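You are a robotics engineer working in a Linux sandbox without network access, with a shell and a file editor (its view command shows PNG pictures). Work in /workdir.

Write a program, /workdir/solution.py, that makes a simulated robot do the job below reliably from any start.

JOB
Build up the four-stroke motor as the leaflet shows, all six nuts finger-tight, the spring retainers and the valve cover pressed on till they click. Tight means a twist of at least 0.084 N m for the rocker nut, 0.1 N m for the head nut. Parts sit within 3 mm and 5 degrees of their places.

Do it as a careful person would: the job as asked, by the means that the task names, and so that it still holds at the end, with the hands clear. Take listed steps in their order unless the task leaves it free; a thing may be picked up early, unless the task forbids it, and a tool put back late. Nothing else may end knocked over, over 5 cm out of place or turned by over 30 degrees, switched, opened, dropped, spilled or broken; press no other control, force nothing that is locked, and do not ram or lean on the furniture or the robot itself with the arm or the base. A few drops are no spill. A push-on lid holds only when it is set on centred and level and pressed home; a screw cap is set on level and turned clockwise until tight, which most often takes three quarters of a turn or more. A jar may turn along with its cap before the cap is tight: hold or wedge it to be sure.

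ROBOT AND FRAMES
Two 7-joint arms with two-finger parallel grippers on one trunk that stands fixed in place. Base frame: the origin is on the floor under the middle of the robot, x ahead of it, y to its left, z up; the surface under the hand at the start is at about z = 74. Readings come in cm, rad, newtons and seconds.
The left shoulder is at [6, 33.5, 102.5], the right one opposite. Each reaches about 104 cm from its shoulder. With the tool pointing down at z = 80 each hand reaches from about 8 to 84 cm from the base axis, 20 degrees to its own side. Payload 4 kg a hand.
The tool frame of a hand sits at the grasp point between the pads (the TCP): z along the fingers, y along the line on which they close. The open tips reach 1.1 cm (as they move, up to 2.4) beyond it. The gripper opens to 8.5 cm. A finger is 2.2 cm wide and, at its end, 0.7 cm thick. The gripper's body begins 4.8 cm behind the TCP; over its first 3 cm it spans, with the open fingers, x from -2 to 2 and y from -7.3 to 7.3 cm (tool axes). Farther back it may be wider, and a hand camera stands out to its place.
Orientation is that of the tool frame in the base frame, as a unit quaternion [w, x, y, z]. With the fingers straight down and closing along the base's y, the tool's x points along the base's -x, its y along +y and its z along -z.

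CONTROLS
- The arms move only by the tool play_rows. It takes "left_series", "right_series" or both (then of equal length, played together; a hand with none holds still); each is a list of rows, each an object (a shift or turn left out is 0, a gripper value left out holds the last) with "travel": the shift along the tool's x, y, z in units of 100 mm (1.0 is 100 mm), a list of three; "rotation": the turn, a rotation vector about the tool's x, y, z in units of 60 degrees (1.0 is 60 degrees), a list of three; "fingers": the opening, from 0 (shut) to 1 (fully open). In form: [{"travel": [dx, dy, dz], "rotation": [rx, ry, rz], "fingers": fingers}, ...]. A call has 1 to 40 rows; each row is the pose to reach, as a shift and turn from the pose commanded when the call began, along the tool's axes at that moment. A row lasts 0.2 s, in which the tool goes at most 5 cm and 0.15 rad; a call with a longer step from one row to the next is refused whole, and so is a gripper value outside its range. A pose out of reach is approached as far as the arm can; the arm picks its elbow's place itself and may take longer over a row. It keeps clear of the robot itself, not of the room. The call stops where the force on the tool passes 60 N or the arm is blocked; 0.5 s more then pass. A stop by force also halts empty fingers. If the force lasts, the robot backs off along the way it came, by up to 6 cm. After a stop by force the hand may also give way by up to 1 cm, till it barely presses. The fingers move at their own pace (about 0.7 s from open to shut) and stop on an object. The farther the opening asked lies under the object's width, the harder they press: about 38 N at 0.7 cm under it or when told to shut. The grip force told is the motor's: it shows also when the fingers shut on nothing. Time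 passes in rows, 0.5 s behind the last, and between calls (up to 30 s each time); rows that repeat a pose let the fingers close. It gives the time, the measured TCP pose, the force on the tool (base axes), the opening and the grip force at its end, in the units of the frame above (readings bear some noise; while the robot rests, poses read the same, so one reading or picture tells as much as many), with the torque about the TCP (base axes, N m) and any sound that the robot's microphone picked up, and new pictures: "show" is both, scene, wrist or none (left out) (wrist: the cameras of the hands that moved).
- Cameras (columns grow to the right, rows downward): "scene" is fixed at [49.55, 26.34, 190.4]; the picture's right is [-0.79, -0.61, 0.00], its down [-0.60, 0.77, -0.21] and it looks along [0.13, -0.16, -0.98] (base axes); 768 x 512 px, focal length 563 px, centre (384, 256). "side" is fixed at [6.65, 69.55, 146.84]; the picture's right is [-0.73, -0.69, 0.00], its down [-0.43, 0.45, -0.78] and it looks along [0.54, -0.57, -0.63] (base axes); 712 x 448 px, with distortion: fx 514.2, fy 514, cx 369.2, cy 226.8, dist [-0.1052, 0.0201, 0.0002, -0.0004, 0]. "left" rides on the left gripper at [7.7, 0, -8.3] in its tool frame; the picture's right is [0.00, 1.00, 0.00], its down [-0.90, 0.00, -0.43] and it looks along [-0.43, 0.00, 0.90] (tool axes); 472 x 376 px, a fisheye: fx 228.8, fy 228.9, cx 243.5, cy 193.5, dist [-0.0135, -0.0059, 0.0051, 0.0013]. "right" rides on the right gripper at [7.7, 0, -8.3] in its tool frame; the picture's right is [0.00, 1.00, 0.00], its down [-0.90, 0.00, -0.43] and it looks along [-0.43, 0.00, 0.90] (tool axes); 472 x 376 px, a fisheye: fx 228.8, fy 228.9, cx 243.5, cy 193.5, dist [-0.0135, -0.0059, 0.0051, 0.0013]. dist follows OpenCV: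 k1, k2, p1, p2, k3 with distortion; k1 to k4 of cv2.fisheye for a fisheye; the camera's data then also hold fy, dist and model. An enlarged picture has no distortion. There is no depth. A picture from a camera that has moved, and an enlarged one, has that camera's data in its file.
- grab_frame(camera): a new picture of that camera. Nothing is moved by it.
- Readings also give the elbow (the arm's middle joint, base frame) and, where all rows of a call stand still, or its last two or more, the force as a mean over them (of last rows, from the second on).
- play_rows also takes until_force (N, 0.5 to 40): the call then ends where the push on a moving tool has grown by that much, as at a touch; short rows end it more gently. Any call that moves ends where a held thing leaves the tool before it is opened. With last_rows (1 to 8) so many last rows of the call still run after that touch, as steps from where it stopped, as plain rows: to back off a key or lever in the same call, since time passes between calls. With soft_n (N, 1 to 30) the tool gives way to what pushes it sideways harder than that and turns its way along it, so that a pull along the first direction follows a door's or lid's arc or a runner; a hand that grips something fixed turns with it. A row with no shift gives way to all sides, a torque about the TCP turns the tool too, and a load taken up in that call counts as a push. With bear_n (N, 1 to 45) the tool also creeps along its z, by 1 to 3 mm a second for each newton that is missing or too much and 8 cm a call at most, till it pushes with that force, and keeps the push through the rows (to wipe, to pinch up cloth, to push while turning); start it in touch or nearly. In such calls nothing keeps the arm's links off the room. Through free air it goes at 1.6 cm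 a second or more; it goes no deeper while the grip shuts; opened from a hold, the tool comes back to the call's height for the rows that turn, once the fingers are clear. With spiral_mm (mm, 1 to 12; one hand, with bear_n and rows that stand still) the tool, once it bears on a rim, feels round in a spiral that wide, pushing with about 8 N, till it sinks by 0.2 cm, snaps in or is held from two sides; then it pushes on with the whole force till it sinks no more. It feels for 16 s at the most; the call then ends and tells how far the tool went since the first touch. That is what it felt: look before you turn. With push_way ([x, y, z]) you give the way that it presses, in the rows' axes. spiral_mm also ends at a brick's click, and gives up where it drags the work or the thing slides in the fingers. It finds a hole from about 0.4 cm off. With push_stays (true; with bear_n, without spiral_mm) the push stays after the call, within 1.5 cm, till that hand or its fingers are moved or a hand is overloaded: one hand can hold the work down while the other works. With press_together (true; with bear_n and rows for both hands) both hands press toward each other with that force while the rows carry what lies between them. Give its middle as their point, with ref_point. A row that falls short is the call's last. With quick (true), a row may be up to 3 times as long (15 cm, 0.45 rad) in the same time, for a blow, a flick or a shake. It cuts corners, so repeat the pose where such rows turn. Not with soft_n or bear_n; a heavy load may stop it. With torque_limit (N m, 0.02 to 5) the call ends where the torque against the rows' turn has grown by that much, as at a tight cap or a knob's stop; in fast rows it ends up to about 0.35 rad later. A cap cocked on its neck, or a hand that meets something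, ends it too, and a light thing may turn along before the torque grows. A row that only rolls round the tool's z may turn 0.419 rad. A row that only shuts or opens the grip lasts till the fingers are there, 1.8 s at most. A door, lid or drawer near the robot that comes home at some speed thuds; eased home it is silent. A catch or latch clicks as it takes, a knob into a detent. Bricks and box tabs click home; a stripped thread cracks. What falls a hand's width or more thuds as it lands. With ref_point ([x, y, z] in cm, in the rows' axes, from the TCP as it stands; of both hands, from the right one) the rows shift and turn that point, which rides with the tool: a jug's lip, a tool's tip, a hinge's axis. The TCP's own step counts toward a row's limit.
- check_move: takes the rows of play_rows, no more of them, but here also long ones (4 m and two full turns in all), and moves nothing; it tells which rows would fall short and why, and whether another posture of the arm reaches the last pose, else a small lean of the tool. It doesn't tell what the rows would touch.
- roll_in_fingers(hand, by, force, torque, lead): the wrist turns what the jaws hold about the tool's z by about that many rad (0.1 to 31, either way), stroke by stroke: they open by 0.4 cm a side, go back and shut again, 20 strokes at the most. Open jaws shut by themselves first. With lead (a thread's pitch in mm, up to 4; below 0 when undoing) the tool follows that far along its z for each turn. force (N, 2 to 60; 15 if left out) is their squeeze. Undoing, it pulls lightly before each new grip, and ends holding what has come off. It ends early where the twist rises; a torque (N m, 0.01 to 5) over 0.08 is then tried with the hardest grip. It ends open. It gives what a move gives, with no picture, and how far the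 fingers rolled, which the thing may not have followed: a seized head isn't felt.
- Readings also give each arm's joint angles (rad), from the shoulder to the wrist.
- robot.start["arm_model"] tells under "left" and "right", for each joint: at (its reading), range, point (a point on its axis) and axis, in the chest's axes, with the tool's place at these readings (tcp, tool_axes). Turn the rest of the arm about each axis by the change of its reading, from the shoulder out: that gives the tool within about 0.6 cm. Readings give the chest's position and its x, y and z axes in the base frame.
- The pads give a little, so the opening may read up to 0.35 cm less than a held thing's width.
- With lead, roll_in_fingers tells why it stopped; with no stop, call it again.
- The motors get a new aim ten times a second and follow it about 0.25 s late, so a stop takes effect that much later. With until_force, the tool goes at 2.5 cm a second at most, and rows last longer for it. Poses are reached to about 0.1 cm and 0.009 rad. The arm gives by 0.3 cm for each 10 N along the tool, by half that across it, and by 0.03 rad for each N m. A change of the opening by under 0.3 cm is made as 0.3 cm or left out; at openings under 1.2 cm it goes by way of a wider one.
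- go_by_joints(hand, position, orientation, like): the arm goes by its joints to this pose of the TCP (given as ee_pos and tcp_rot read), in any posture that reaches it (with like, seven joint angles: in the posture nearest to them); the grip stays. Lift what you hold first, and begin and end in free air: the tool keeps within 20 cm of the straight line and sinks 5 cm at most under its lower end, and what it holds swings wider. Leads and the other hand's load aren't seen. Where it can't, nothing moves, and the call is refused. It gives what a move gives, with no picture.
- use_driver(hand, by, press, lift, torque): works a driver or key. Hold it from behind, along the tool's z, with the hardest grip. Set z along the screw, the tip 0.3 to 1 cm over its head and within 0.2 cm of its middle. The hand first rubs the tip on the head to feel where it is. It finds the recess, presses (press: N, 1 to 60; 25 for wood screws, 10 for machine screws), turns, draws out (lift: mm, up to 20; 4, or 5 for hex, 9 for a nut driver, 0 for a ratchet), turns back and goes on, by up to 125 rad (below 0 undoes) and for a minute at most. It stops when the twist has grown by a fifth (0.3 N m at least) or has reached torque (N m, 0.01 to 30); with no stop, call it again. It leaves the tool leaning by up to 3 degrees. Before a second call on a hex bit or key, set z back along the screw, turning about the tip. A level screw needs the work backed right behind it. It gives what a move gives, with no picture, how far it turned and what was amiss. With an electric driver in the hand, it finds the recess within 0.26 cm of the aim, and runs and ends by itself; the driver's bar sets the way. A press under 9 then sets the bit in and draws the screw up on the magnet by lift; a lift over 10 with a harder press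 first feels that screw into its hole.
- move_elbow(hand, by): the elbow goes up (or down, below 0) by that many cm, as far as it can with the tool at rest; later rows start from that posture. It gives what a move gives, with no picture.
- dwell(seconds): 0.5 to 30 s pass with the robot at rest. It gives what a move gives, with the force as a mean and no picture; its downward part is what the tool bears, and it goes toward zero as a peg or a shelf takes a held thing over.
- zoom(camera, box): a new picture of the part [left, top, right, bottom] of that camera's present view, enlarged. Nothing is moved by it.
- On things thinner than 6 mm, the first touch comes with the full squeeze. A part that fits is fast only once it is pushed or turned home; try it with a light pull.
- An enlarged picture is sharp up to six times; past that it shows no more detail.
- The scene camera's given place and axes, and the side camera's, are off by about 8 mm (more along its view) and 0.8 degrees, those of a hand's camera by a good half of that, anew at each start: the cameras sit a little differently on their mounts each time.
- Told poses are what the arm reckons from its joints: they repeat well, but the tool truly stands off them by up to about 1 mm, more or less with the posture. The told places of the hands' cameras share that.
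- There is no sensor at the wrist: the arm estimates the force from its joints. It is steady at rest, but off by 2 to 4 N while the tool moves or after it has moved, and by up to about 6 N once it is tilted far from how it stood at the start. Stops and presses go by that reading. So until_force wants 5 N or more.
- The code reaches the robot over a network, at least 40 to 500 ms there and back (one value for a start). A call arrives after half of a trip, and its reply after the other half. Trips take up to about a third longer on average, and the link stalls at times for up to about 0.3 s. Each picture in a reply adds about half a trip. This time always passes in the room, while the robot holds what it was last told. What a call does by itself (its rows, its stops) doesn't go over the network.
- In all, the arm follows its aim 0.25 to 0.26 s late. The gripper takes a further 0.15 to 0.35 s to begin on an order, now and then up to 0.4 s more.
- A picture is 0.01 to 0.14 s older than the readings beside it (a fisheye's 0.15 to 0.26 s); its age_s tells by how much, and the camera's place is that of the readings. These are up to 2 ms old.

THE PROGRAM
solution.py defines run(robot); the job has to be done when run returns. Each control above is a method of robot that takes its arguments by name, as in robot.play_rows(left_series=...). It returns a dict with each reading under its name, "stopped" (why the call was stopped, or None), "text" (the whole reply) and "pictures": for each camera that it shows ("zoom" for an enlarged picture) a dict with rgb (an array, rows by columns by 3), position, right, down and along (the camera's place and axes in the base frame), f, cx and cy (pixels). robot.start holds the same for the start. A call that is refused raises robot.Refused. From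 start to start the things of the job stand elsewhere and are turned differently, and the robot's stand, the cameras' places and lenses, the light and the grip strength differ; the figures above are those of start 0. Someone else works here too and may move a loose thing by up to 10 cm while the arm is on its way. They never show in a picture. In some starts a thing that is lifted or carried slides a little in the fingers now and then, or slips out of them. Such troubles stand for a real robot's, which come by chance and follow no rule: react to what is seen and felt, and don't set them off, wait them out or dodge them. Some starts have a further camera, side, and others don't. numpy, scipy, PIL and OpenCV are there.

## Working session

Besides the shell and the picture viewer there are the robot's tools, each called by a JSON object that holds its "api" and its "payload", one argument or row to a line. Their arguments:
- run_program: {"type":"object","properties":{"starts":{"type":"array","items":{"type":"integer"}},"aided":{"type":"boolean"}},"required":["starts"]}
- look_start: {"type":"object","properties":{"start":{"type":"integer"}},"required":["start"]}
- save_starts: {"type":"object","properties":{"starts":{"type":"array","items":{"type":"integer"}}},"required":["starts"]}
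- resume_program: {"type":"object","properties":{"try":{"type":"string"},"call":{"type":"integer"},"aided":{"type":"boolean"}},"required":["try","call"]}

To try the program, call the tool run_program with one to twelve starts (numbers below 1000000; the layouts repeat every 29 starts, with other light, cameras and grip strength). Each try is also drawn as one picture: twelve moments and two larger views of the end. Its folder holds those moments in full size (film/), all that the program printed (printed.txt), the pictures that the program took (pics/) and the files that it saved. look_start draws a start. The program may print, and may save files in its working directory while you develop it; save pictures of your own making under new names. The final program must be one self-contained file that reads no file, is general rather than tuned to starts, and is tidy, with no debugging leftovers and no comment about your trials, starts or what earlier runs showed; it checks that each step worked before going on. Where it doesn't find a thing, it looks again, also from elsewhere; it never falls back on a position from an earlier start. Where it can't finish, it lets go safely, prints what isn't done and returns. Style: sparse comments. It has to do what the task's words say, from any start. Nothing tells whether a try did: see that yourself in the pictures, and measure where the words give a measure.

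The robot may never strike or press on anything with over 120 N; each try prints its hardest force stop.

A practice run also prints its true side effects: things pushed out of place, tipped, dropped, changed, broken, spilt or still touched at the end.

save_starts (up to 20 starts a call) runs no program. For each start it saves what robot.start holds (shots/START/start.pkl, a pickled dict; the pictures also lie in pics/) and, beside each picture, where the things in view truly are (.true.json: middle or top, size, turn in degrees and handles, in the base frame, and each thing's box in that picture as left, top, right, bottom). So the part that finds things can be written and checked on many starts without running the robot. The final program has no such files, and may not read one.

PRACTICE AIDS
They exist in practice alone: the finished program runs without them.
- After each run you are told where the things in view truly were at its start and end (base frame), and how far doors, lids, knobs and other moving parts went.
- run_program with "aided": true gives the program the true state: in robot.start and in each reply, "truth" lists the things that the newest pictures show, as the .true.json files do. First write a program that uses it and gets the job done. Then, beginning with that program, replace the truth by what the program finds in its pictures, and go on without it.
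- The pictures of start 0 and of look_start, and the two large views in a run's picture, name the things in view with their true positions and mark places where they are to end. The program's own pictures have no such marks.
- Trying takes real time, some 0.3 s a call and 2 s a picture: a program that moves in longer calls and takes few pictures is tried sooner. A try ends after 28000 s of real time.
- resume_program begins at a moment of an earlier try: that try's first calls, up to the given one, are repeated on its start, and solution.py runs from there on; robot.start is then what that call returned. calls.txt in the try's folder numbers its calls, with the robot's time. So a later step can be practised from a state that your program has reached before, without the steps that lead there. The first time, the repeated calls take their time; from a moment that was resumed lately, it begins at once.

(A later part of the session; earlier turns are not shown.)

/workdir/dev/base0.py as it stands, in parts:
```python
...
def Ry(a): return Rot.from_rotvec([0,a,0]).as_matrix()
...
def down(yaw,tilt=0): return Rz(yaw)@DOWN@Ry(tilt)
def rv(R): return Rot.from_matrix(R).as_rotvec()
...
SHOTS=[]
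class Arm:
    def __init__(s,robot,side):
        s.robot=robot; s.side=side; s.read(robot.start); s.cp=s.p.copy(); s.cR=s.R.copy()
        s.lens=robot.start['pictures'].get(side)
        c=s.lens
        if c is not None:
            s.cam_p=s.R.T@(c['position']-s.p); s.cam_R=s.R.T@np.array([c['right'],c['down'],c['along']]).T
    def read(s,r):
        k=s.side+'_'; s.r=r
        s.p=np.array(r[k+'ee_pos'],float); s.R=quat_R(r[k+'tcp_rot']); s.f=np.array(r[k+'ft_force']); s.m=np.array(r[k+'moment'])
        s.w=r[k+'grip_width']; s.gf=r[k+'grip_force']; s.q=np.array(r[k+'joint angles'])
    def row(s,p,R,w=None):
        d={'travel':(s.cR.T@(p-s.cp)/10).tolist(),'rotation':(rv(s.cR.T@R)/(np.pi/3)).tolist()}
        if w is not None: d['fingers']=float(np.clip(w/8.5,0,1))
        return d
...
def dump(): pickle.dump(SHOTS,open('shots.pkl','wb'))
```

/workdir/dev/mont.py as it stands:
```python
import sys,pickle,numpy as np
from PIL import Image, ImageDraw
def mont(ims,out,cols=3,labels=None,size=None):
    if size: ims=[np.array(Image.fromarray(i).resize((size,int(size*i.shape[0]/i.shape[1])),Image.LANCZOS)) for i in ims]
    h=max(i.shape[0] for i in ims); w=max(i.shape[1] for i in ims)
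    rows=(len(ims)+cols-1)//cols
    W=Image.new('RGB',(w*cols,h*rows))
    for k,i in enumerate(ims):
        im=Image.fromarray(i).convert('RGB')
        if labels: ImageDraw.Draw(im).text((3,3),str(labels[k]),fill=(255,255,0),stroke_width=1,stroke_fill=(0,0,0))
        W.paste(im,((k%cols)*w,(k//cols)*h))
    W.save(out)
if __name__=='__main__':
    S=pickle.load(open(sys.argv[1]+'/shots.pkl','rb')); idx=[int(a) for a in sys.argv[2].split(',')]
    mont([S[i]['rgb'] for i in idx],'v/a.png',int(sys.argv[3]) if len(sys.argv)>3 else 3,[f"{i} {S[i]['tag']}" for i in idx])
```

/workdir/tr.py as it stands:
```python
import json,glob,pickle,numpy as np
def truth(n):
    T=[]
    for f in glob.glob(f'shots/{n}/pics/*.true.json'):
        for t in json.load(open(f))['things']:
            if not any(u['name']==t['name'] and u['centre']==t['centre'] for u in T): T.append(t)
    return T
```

View /workdir/v/a.png

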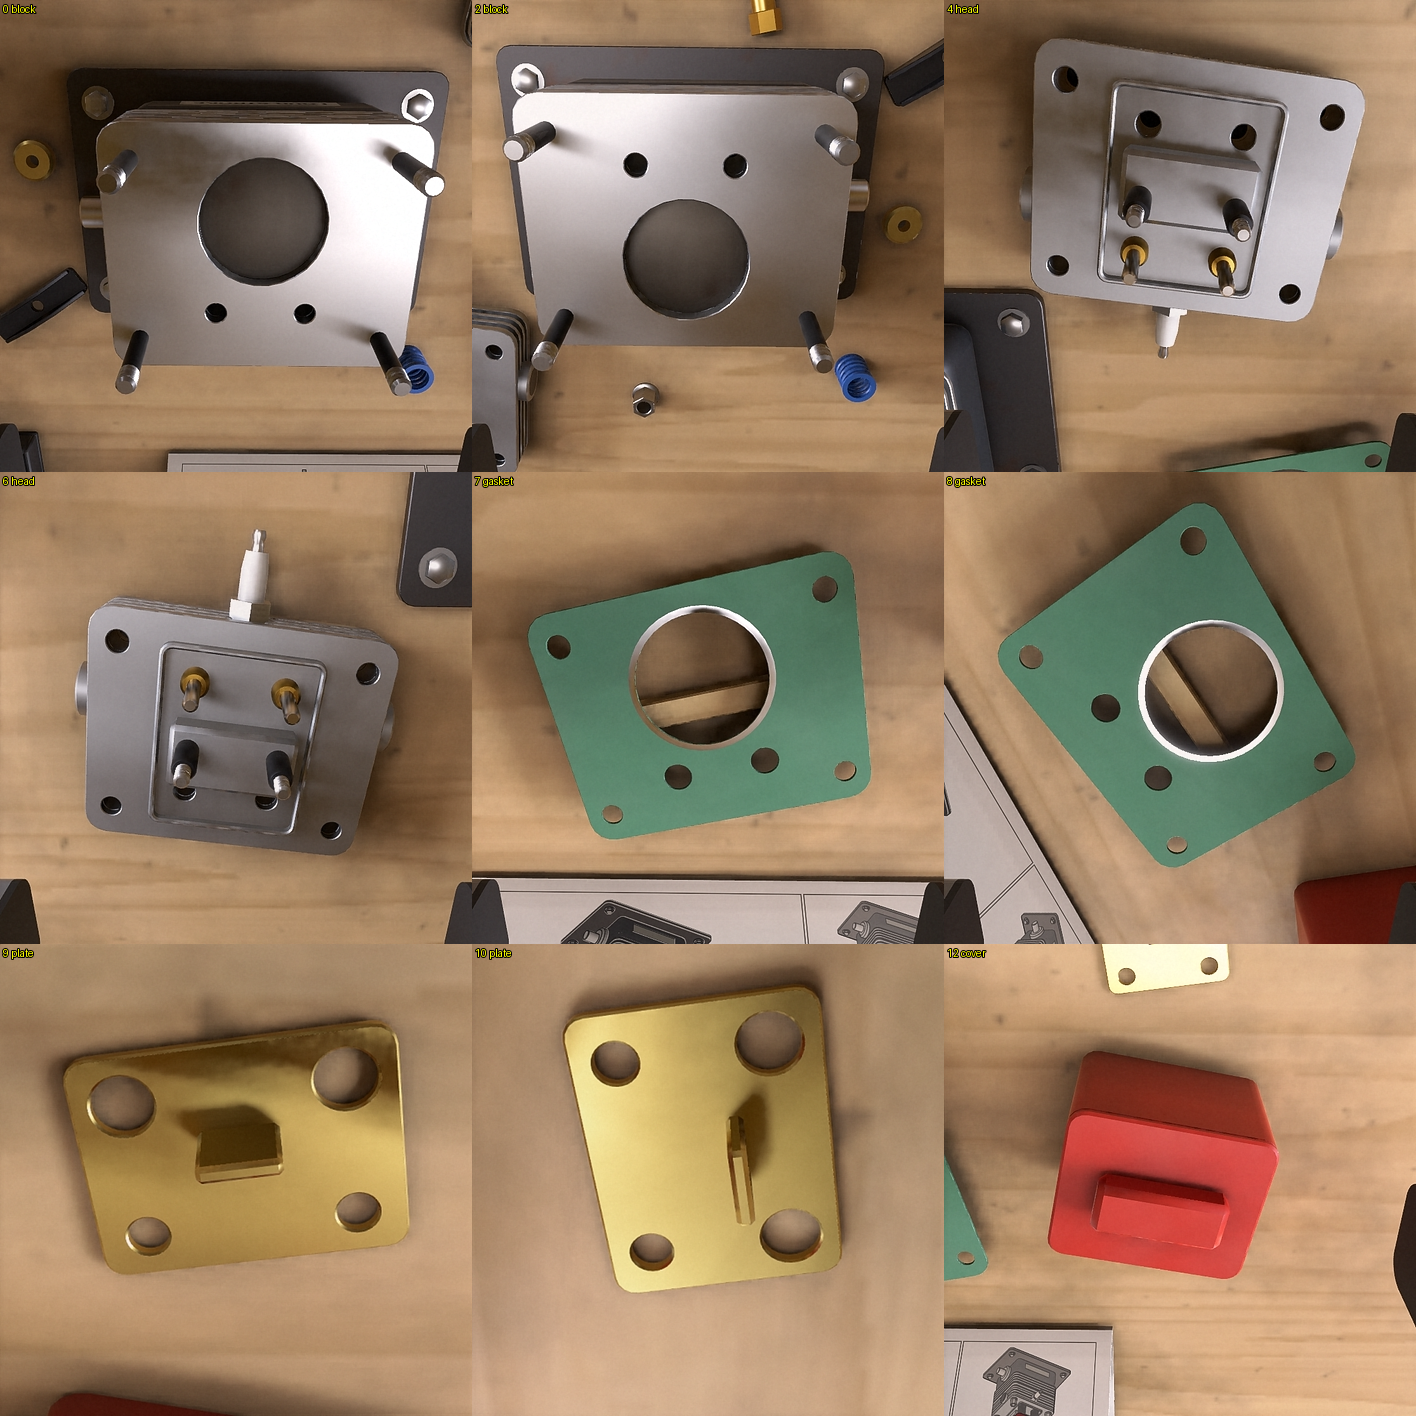

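```bash
cd /workdir; python3 dev/mont.py runs/004_start0 13,14,15,16,17,19; sed -n 46,75p runs/004_start0/printed.txt | cut -c1-190
```

```text
shot 6 head [160, 84, 327, 251] (472, 472, 3) 562.3 real 1.0
left t 37.9 n 12 real 1.7 p [51.56 23.39 92.  ] err [-0.04 -0.01  0.  ] [ 0.003 -0.    -0.004] f [-0.3 -0.1  1.7] w 8.52 0.1 q [ 0.084  0.503 -0.183  1.628  0.108  1.019  1.342] None
left t 40.7 n 11 real 1.7 p [51.59 23.37 91.96] err [-0.01 -0.03 -0.04] [-0.004  0.     0.   ] f [ 1.3 -0.3  1.5] w 8.52 0.1 q [-0.157  0.56  -0.555  1.621  0.325  1.052  2.649] None
left t 41.6 n 2 real 0.6 p [51.59 23.34 98.09] err [-0.01 -0.06  0.09] [-0.006 -0.002  0.004] f [ 0.5 -1.6  2.4] w 8.52 0.1 q [-0.176  0.494 -0.586  1.515  0.279  1.215  2.684] None
left t 43.2 n 5 real 0.9 p [69.65 30.03 97.96] err [-0.05  0.03 -0.04] [-0.006  0.004  0.004] f [ 0.2 -0.3 -0.4] w 8.52 0.1 q [-0.108  0.925 -0.504  0.691  0.389  1.592  2.934] None
left t 44.4 n 3 real 0.9 p [69.73 29.98 89.79] err [ 0.03 -0.02  0.09] [-0.004 -0.002  0.006] f [1.8 0.2 2. ] w 8.52 0.0 q [-0.138  0.962 -0.496  0.888  0.407  1.367  2.889] None
left t 45.6 n 3 real 0.6 p [69.71 29.97 89.72] err [ 0.01 -0.03  0.02] [-0.004  0.     0.004] f [ 0.8 -0.5 -0.2] w 8.52 0.0 q [-0.138  0.963 -0.496  0.89   0.407  1.367  2.889] None
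shot 7 gasket [161, 84, 328, 251] (472, 472, 3) 562.7 real 0.8
left t 48.5 n 11 real 1.7 p [69.71 29.99 89.73] err [ 0.01 -0.01  0.03] [ 0.     0.    -0.002] f [0.9 0.3 1.7] w 8.52 0.0 q [-0.052  0.929 -0.257  0.895  0.209  1.337  1.791] None
shot 8 gasket [160, 84, 327, 251] (472, 472, 3) 562.3 real 1.0
left t 49.7 n 3 real 0.6 p [69.7  29.93 89.75] err [ 0.   -0.07  0.05] [ 0.     0.003 -0.003] f [-0.1  1.3  0.7] w 8.52 0.1 q [-0.028  0.925 -0.195  0.894  0.159  1.337  1.517] None
left t 52.5 n 11 real 1.4 p [69.78 29.99 89.78] err [ 0.08 -0.01  0.08] [-0.002 -0.004 -0.006] f [0.9 0.4 0.7] w 8.52 0.0 q [-0.141  0.965 -0.508  0.888  0.419  1.368  2.892] None
left t 53.7 n 3 real 0.6 p [69.68 29.99 97.97] err [-0.02 -0.01 -0.03] [-0.004 -0.002 -0.002] f [-0.6  0.  -0.7] w 8.52 0.1 q [-0.112  0.92  -0.517  0.702  0.401  1.583  2.93 ] None
left t 56.2 n 6 real 1.5 p [55.19 46.25 97.99] err [ 0.09 -0.05 -0.01] [-0.004 -0.002  0.   ] f [ 0.4 -1.5  0.9] w 8.52 0.0 q [-0.714  0.66  -0.817  1.347  0.475  1.333  3.037] None
left t 58.5 n 5 real 1.1 p [55.11 46.31 80.51] err [0.01 0.01 0.01] [-0.004 -0.002 -0.002] f [0.2 0.3 0.8] w 8.52 0.1 q [-0.696  0.89  -0.747  1.587  0.702  0.951  2.854] None
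left t 59.7 n 3 real 0.6 p [55.12 46.3  80.52] err [0.02 0.   0.02] [-0.002 -0.002 -0.002] f [0.2 0.4 0.9] w 8.52 0.1 q [-0.695  0.89  -0.747  1.587  0.702  0.951  2.854] None
shot 9 plate [189, 148, 299, 259] (472, 472, 3) 931.4 real 1.1
left t 63.2 n 14 real 1.9 p [55.15 46.24 80.53] err [ 0.05 -0.06  0.03] [ 0.     0.003 -0.002] f [-0.3 -0.1  1.3] w 8.52 0.0 q [-0.482  0.78  -0.358  1.592  0.339  0.833  1.564] None
shot 10 plate [189, 150, 300, 260] (472, 472, 3) 923.1 real 0.9
left t 66.7 n 14 real 1.8 p [55.16 46.28 80.49] err [ 0.06 -0.02 -0.01] [ 0.002 -0.002  0.002] f [ 0.4 -0.2  0.1] w 8.52 0.0 q [-0.229  0.742  0.061  1.607 -0.056  0.794  0.314] None
shot 11 plate [189, 150, 299, 260] (472, 472, 3) 932.5 real 1.0
left t 69.7 n 12 real 1.7 p [55.12 46.38 80.52] err [0.02 0.08 0.02] [ 0.001 -0.004 -0.003] f [ 0.9 -0.1  2.6] w 8.52 0.0 q [-0.501  0.784 -0.386  1.597  0.368  0.829  1.613] None
left t 72.5 n 11 real 1.5 p [55.19 46.3  80.54] err [0.09 0.   0.04] [-0.004 -0.002  0.   ] f [ 0.9 -2.1  1. ] w 8.52 0.1 q [-0.703  0.897 -0.764  1.583  0.716  0.96   2.843] None
left t 74.7 n 4 real 1.3 p [55.   45.97 94.96] err [ 0.   -0.03 -0.04] [-0.004 -0.002  0.004] f [ 1.5 -1.2 -0.3] w 8.52 0.0 q [-0.749  0.712 -0.888  1.414  0.555  1.276  2.96 ] None
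left t 75.4 n 1 real 0.4 p [55.   45.97 94.94] err [ 0.   -0.03 -0.06] [-0.004 -0.002  0.004] f [ 1.6 -1.  -0.6] w 8.52 0.0 q [-0.749  0.712 -0.888  1.414  0.555  1.276  2.96 ] None
shot 12 cover [178, 152, 325, 298] (472, 472, 3) 651.9 real 0.9
right t 76.5 n 2 real 0.6 p [ 51.14 -18.15  97.94] err [-0.03  0.07 -0.06] [-0.002  0.     0.   ] f [-0.9  0.2  1.6] w 8.52 0.1 q [-0.161  0.574 -0.785  1.471  0.412  1.271  2.471] None
right t 77.5 n 2 real 0.5 p [ 56.23 -14.32  97.99] err [ 0.03  0.08 -0.01] [-0.002  0.002  0.   ] f [-0.7  0.9  1.2] w 8.52 0.1 q [-0.024  0.703 -0.744  1.232  0.459  1.377  2.456] None
right t 79.5 n 7 real 1.0 p [ 56.18 -14.4   79.83] err [-0.02  0.    0.03] [-0.002  0.     0.   ] f [0.2 0.3 0. ] w 8.52 0.2 q [ 0.003  0.908 -0.634  1.485  0.606  0.955  2.328] None
shot 13 nut [213, 183, 272, 242] (472, 472, 3) 1760.8 real 1.0
```

View /workdir/v/a.png

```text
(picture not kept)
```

```bash
cd /workdir
cat > dev/vis0.py <<'E'
import pickle, numpy as np, cv2
from scipy.spatial.transform import Rotation as Rot
from scipy.optimize import least_squares
from scipy.ndimage import map_coordinates
np.set_printoptions(precision=3,suppress=True,linewidth=200)
def Rz(a): return Rot.from_rotvec([0,0,a]).as_matrix()
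class V:
    def __init__(s,c):
        s.c=c; s.rgb=c['rgb']; s.C0=np.array(c['position'],float)
        M=np.array([c['right'],c['down'],c['along']],float).T; u,_,vt=np.linalg.svd(M); s.M0=u@vt
        s.f=c['f']; s.pp=np.array([c['cx'],c['cy']])-0.5; s.set(np.zeros(6))
        s.img=cv2.GaussianBlur(s.rgb.astype(np.float32),(0,0),0.8)
    def set(s,h): s.C=s.C0+s.M0@h[:3]; s.M=s.M0@Rot.from_rotvec(h[3:]).as_matrix(); return s
    def pix(s,P):
        X=(np.asarray(P,float)-s.C)@s.M; return s.f*X[...,:2]/X[...,2:]+s.pp
    def ray(s,u):
        d=s.M@np.r_[(np.array(u,float)-s.pp)/s.f,1]; return d/np.linalg.norm(d)
    def at(s,u,z):
        d=s.ray(u); return s.C+d*(z-s.C[2])/d[2]
    def ortho(s,c,yaw,z,half,res):
        n=int(2*half/res); g=(np.arange(n)-(n-1)/2)*res
        X,Y=np.meshgrid(g,-g); P=np.stack([X,Y,0*X],-1)@Rz(yaw).T+[c[0],c[1],z]
        u=s.pix(P).astype(np.float32); return cv2.remap(s.rgb,u[...,0],u[...,1],cv2.INTER_LINEAR)
    def edges(s,P,T,r):
        u=s.pix(P); t=s.pix(P+0.01*T)-u; t/=np.linalg.norm(t,axis=1,keepdims=True)+1e-12; n=np.c_[-t[:,1],t[:,0]]
        d=np.arange(-r-1,r+1.01,0.5); q=(u[:,None]+d[None,:,None]*n[:,None]).astype(np.float32)
        pr=cv2.remap(s.img,q[...,0],q[...,1],cv2.INTER_CUBIC,borderMode=cv2.BORDER_REPLICATE)
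        g=np.linalg.norm(pr[:,2:]-pr[:,:-2],axis=2); d=d[1:-1]
        pk=(g[:,1:-1]>=g[:,2:])&(g[:,1:-1]>g[:,:-2])
        sc=np.where(pk,g[:,1:-1]*np.exp(-0.5*(d[1:-1]/(0.8*r))**2),0); k=sc.argmax(1)+1; i=np.arange(len(k))
        a,b,c=g[i,k-1],g[i,k],g[i,k+1]; off=d[k]+0.25*(a-c)/np.minimum(a-2*b+c,-1e-6)
        H,W=s.img.shape[:2]; ok=(sc.max(1)>5)&(u[:,0]>2)&(u[:,1]>2)&(u[:,0]<W-3)&(u[:,1]<H-3)
        return u+off[:,None]*n,n,ok
def tri(views,us):
    A=np.zeros((3,3)); b=np.zeros(3)
    for v,u in zip(views,us):
        d=v.ray(u); Q=np.eye(3)-np.outer(d,d); A+=Q; b+=Q@v.C
    return np.linalg.solve(A,b)
def circ(x,y,z,r,n=24):
    a=(np.arange(n)+.5)*2*np.pi/n; return np.c_[x+r*np.cos(a),y+r*np.sin(a),z+0*a,-np.sin(a),np.cos(a),0*a]
def seg(p,q,n=10):
    p=np.array(p,float);q=np.array(q,float); t=(np.arange(n)+.5)[:,None]/n; return np.c_[p+t*(q-p),np.tile((q-p)/np.linalg.norm(q-p),(n,1))]
def rect(x0,x1,y0,y1,z,cut,n=16):
    return np.vstack([seg([x0+cut,y0,z],[x1-cut,y0,z],n),seg([x1,y0+cut,z],[x1,y1-cut,z],n),seg([x1-cut,y1,z],[x0+cut,y1,z],n),seg([x0,y1-cut,z],[x0,y0+cut,z],n)])
def post(x,y,z0,z1,r,eye,n=8):
    d=np.array([eye[0]-x,eye[1]-y]); L=np.linalg.norm(d); d/=L; c=min(r/L,1); s=np.sqrt(1-c*c); o=[]
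    for k in (1,-1):
        e=r*(c*d+k*s*np.array([-d[1],d[0]])); o.append(seg([x+e[0],y+e[1],z0],[x+e[0],y+e[1],z1],n))
    return np.vstack(o)
def world(model,g,pose,v):
    R=Rz(pose[3]); eye=R.T@(v.C-pose[:3]); E=model(g,eye); return E[:,:3]@R.T+pose[:3],E[:,3:]@R.T
def joint(items,g,free,ranges=(12,8,5,3,2,2),say=True):
    """items: (view, model, posename, handname); g: dict of params"""
    keys=list(free)
    def unpack(x):
        h=dict(g); h.update(zip(keys,x)); return h
    def pts(h,it):
        v,m,pn,hn=it; v.set(np.array([h.get(hn+str(i),0) for i in range(6)]))
        return world(m,h,np.array([h[pn+k] for k in ('x','y','z','a')]),v)
    x=np.array([g.get(k,0.) for k in keys],float); x0=x.copy()
    for r in ranges:
        h=unpack(x); obs=[it[0].edges(*pts(h,it),r) for it in items]
        def res(x):
            h=unpack(x); o=[]
            for it,(u,n,ok) in zip(items,obs):
                P,_=pts(h,it); o.append((((it[0].pix(P)-u)*n).sum(1))[ok])
            return np.concatenate(o+[(x-x0)*0.3])
        s=least_squares(res,x,loss='cauchy',f_scale=max(0.4,r/5),x_scale='jac'); x=s.x
    if say: print('median res',np.median(np.abs(s.fun)),len(s.fun)); print({k:round(float(a),4 if abs(a)<0.05 else 3) for k,a in zip(keys,x)})
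    g.update(unpack(x)); ims=[]
    for it in items:
        P,_=pts(g,it); im=cv2.resize(it[0].rgb,None,fx=1.5,fy=1.5,interpolation=cv2.INTER_CUBIC)
        for u in (it[0].pix(P)+.5)*1.5-.5: cv2.circle(im,(int(u[0]*16),int(u[1]*16)),14,(255,0,255),-1,cv2.LINE_AA,4)
        ims.append(im)
    return ims
E
cat > dev/m1.py <<'E'
import sys; sys.path.insert(0,'dev')
from vis0 import *; from mont import mont
S=[V(c) for c in pickle.load(open('runs/004_start0/shots.pkl','rb'))]
for nm,a,b in (('rodholeA',(215,313),(735-472,165)),('rodholeB',(305,313),(635-472,165)),('bore',(263,221),(686-472,259)),('studtop',(435,185),(545-472,357)),('studtop',(127,381),(843-472,151)),('bolt',(418,104),(0,0))):
    print(nm,tri([S[0],S[2]],[a,b]))
print([S[7].at((u-472,v-472),75.8) for u,v in ((559,647),(825,588),(845,770),(612,813),(678,776),(765,760),(702,677),(628,677))])
for nm,a,b in (('hole',(1065-944,78),(331,831-472)),('hole',(1332-944,117),(111,805-472)),('hole',(1290-944,293),(117,641-472)),('hole',(1058-944,265),(368,673-472)),('rodhole',(1148-944,123),(266,798-472)),('stud',(1136-944,213),(282,790-472)),('stud',(1243-944,233),(183,780-472)),('valve',(1129-944,279),(291,718-472)),('valve',(1228-944,290),(191,705-472)),('plug',(1163-944,357),(259,531-472))):
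    print(nm,tri([S[4],S[6]],[a,b]))
E
python3 dev/m1.py
```

```text
rodholeA [64.808  4.944 81.77 ]
rodholeB [64.792  9.033 81.763]
bore [60.632  7.028 81.366]
studtop [58.101 12.564 85.926]
studtop [66.014  1.514 85.815]
bolt [ 70.001  43.984 -12.773]
[array([66.612, 24.201, 75.8  ]), array([64.372, 34.385, 75.8  ]), array([71.791, 35.962, 75.8  ]), array([73.958, 25.791, 75.8  ]), array([72.122, 28.771, 75.8  ]), array([71.347, 32.498, 75.8  ]), array([67.77 , 29.798, 75.8  ]), array([67.787, 26.838, 75.8  ])]
hole [44.994 18.588 75.478]
hole [46.446 29.623 75.51 ]
hole [54.458 28.624 75.437]
hole [53.096 17.577 75.482]
rodhole [46.748 21.927 75.27 ]
stud [49.415 21.621 79.872]
stud [50.027 25.566 80.286]
valve [52.263 21.28  79.303]
valve [52.746 25.229 79.223]
plug [58.818 22.467 74.046]
```

```bash
cd /workdir; cat > dev/m2.py <<'E'
import sys; sys.path.insert(0,'dev')
from vis0 import *; from mont import mont
S=[V(c) for c in pickle.load(open('runs/004_start0/shots.pkl','rb'))]
def gasket(g,eye):
    return np.vstack([rect(-g['gw'],g['gw'],-g['gh'],g['gh'],0,1.2)]+[circ(a*g['sx'],b*g['sy'],0,g['ghr'],12) for a in (1,-1) for b in (1,-1)]+[circ(a*g['rx'],g['ry'],0,g['grr'],12) for a in (1,-1)]+[circ(0,g['by'],0,g['gbr'],40)])
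def block(g,eye):
    return np.vstack([rect(-g['bw'],g['bw'],-g['bh'],g['bh'],0,1.4)]+[circ(a*g['rx'],g['ry'],0,g['brr'],12) for a in (1,-1)]+[circ(0,g['by'],0,g['bbr'],40)]+[post(a*g['sx'],b*g['sy'],0.3,2.6,g['sr'],eye) for a in (1,-1) for b in (1,-1)])
g=dict(gw=6.3,gh=5.1,sx=5.2,sy=3.8,ghr=.46,rx=1.9,ry=2.6,grr=.55,by=-1.3,gbr=2.95,bw=6.3,bh=5.1,brr=.45,bbr=2.6,sr=.36,Gx=69.2,Gy=30.08,Gz=75.8,Ga=np.radians(-77.5),Bx=62.1,By=7,Bz=82.4,Ba=np.radians(-90))
ims=joint([(S[7],gasket,'G','L')],g,['Gx','Gy','Ga','sx','sy','ghr','rx','ry','grr','by','gbr','gw','gh'])
g.update(Gx=69.7,Gy=30.0)
# point-based start for the hand-eye
obs=[(7,(559-472,647-472),(5.2,-3.8)),(7,(825-472,588-472),(-5.2,-3.8)),(7,(845-472,770-472),(-5.2,3.8)),(7,(612-472,813-472),(5.2,3.8)),(8,(1193-944,541-472),(-5.2,3.8)),(8,(1031-944,657-472),(0,0))]
pr=[((215,313),(735-472,165)),((305,313),(635-472,165)),((435,185),(545-472,357)),((127,381),(843-472,151))]
ph=[((1065-944,78),(331,831-472)),((1332-944,117),(111,805-472)),((1290-944,293),(117,641-472)),((1058-944,265),(368,673-472))]
def res(h):
    for v in S: v.set(h)
    o=list(h[:3]/0.5*0.02)+list(h[3:]/0.01*0.02)
    o+=list(np.mean([S[7].at(u,75.8) for i,u,_ in obs[:4]],0)[:2]-[69.7,30])
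    H=np.array([tri([S[4],S[6]],p) for p in ph]); G=np.array([S[7].at(u,75.8) for i,u,_ in obs[:4]]); 
    o+=list((H.mean(0)[:2]-[51.6,23.4])*0.0)
    o+=[np.linalg.norm(H[0]-H[2])-np.linalg.norm(G[0]-G[2])]
    for a,b in pr: o+=list((S[0].pix(tri([S[0],S[2]],[a,b]))-a)*0.04)
    for a,b in ph: o+=list((S[4].pix(tri([S[4],S[6]],[a,b]))-a)*0.04)
    return o
h=least_squares(res,np.zeros(6)).x; print(h,np.array(res(h)))
print([tri([S[0],S[2]],p) for p in pr],[tri([S[4],S[6]],p) for p in ph])
g.update({'L%d'%i:h[i] for i in range(6)})
A=[tri([S[0],S[2]],p) for p in pr]; g.update(Bx=(A[2][0]+A[3][0])/2,By=(A[2][1]+A[3][1])/2,Bz=A[0][2])
it=[(S[i],gasket,'G','L') for i in (7,8)]+[(S[i],block,'B','L') for i in range(4)]
ims=joint(it,g,['Gx','Gy','Ga','Bx','By','Bz','Ba','bw','bh','bbr']+['L%d'%i for i in range(6)],ranges=(14,10,8,5))
ims=joint(it,g,['Gx','Gy','Ga','Bx','By','Bz','Ba','sx','sy','ghr','rx','ry','grr','by','gbr','gh','bw','bh','brr','bbr','sr']+['L%d'%i for i in range(6)],ranges=(6,4,3,2,2))
pickle.dump(g,open('v/g.pkl','wb'))
mont([ims[i] for i in (1,2,3,4)],'v/a.png',2)
E
python3 dev/m2.py
```

```text
median res 0.1894689229911863 185
{'Gx': 69.214, 'Gy': 30.072, 'Ga': -1.358, 'sx': 5.213, 'sy': 3.796, 'ghr': 0.471, 'rx': 1.903, 'ry': 2.601, 'grr': 0.599, 'by': -1.443, 'gbr': 2.822, 'gw': 6.302, 'gh': 5.086}
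[-0.259  0.186 -0.011 -0.013  0.004  0.003] [-0.01   0.007 -0.    -0.026  0.007  0.007  0.002 -0.074 -0.     0.    -0.001  0.026 -0.001  0.008  0.    -0.099 -0.002  0.056 -0.008 -0.012  0.001 -0.004  0.    -0.01  -0.    -0.02   0.002]
[array([64.621,  5.002, 83.411]), array([64.622,  8.846, 83.424]), array([58.302, 12.231, 87.161]), array([65.77 ,  1.743, 87.079])] [array([45.373, 18.902, 77.254]), array([46.765, 29.259, 77.17 ]), array([54.319, 28.3  , 77.144]), array([52.987, 17.92 , 77.144])]
median res 0.39688193002143246 1133
{'Gx': 69.656, 'Gy': 29.908, 'Ga': -1.204, 'Bx': 61.86, 'By': 7.004, 'Bz': 83.241, 'Ba': -1.423, 'bw': 6.406, 'bh': 5.176, 'bbr': 2.583, 'L0': -1.371, 'L1': 0.299, 'L2': 0.216, 'L3': -0.0091, 'L4': 0.07, 'L5': -0.138}
median res 0.2327219496102555 1140
{'Gx': 69.659, 'Gy': 29.907, 'Ga': -1.226, 'Bx': 61.879, 'By': 6.999, 'Bz': 83.225, 'Ba': -1.447, 'sx': 5.214, 'sy': 3.808, 'ghr': 0.474, 'rx': 1.906, 'ry': 2.605, 'grr': 0.602, 'by': -1.3, 'gbr': 2.693, 'gh': 5.101, 'bw': 6.415, 'bh': 5.179, 'brr': 0.465, 'bbr': 2.611, 'sr': 0.371, 'L0': -1.174, 'L1': 0.285, 'L2': 0.186, 'L3': -0.0085, 'L4': 0.059, 'L5': -0.118}
```

View /workdir/v/a.png

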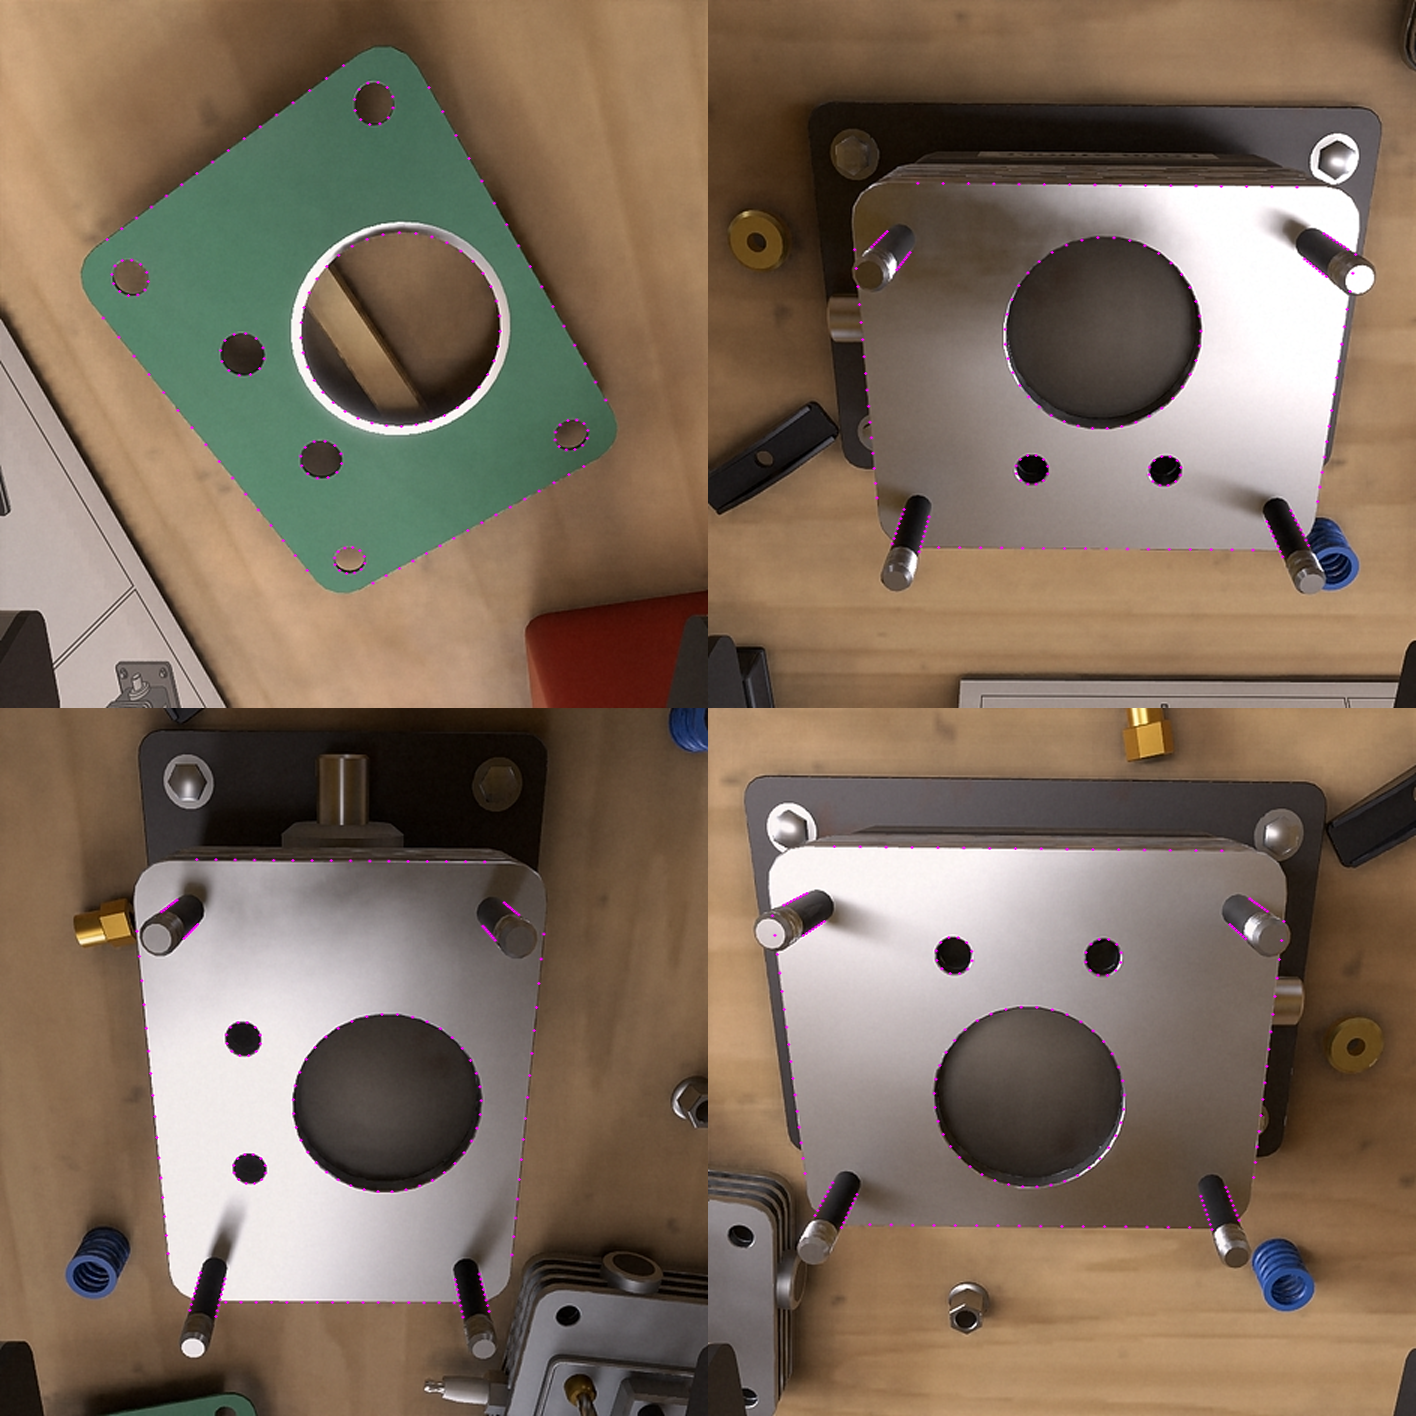

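```bash
cd /workdir
cat > dev/e2.py <<'E'
def both(robot,L,Rr,pl,Rl,pr,Rq):
    vl=rv(L.cR.T@Rl); vr=rv(Rr.cR.T@Rq)
    n=int(max(1,np.ceil(max(np.linalg.norm(pl-L.cp),np.linalg.norm(pr-Rr.cp))/4.5),np.ceil(max(np.linalg.norm(vl),np.linalg.norm(vr))/0.145)))
    a=[L.row(L.cp+(pl-L.cp)*i/n,L.cR@Rot.from_rotvec(vl*i/n).as_matrix()) for i in range(1,n+1)]
    b=[Rr.row(Rr.cp+(pr-Rr.cp)*i/n,Rr.cR@Rot.from_rotvec(vr*i/n).as_matrix()) for i in range(1,n+1)]
    r=robot.play_rows(left_series=a+a[-1:],right_series=b+b[-1:]); L.read(r); Rr.read(r); L.cp,L.cR,Rr.cp,Rr.cR=pl,Rl,pr,Rq
    print(r['time_s'],r['stopped'],L.p,L.q,Rr.p,Rr.q)
def run(robot):
    t0=time.time()
    L=Arm(robot,'left'); Rr=Arm(robot,'right'); A=np.array
    T=Ry(-0.44)
    def tiles(a):
        for box in ([130,50,244,164],[243,50,357,164],[130,160,244,274],[243,160,357,274]):
            r=robot.zoom(camera=a.side,box=box); c=dict(r['pictures']['zoom']); c.update(tag='sv',p=a.p.copy(),R=a.R.copy(),q=a.q.copy(),side=a.side,w=a.w,box=box); SHOTS.append(c)
    try:
        both(robot,L,Rr,A([42,30,106.]),down(1.57),A([42,-30,106.]),down(-1.57))
        both(robot,L,Rr,A([40,40,104.]),T@down(3.14),A([40,-14,104.]),T@down(-3.14)); tiles(L); tiles(Rr)
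        both(robot,L,Rr,A([40,13,104.]),T@down(3.14),A([40,-38,104.]),T@down(-3.14)); tiles(L); tiles(Rr)
        both(robot,L,Rr,A([70,13,104.]),T@down(3.14),A([70,-38,104.]),T@down(-3.14)); tiles(L); tiles(Rr)
        both(robot,L,Rr,A([70,40,104.]),T@down(3.14),A([70,-14,104.]),T@down(-3.14)); tiles(L); tiles(Rr)
    finally: dump()
    print('real',t0,time.time())
E
cat dev/base0.py dev/e2.py > solution.py
```

```text
(no output)
```

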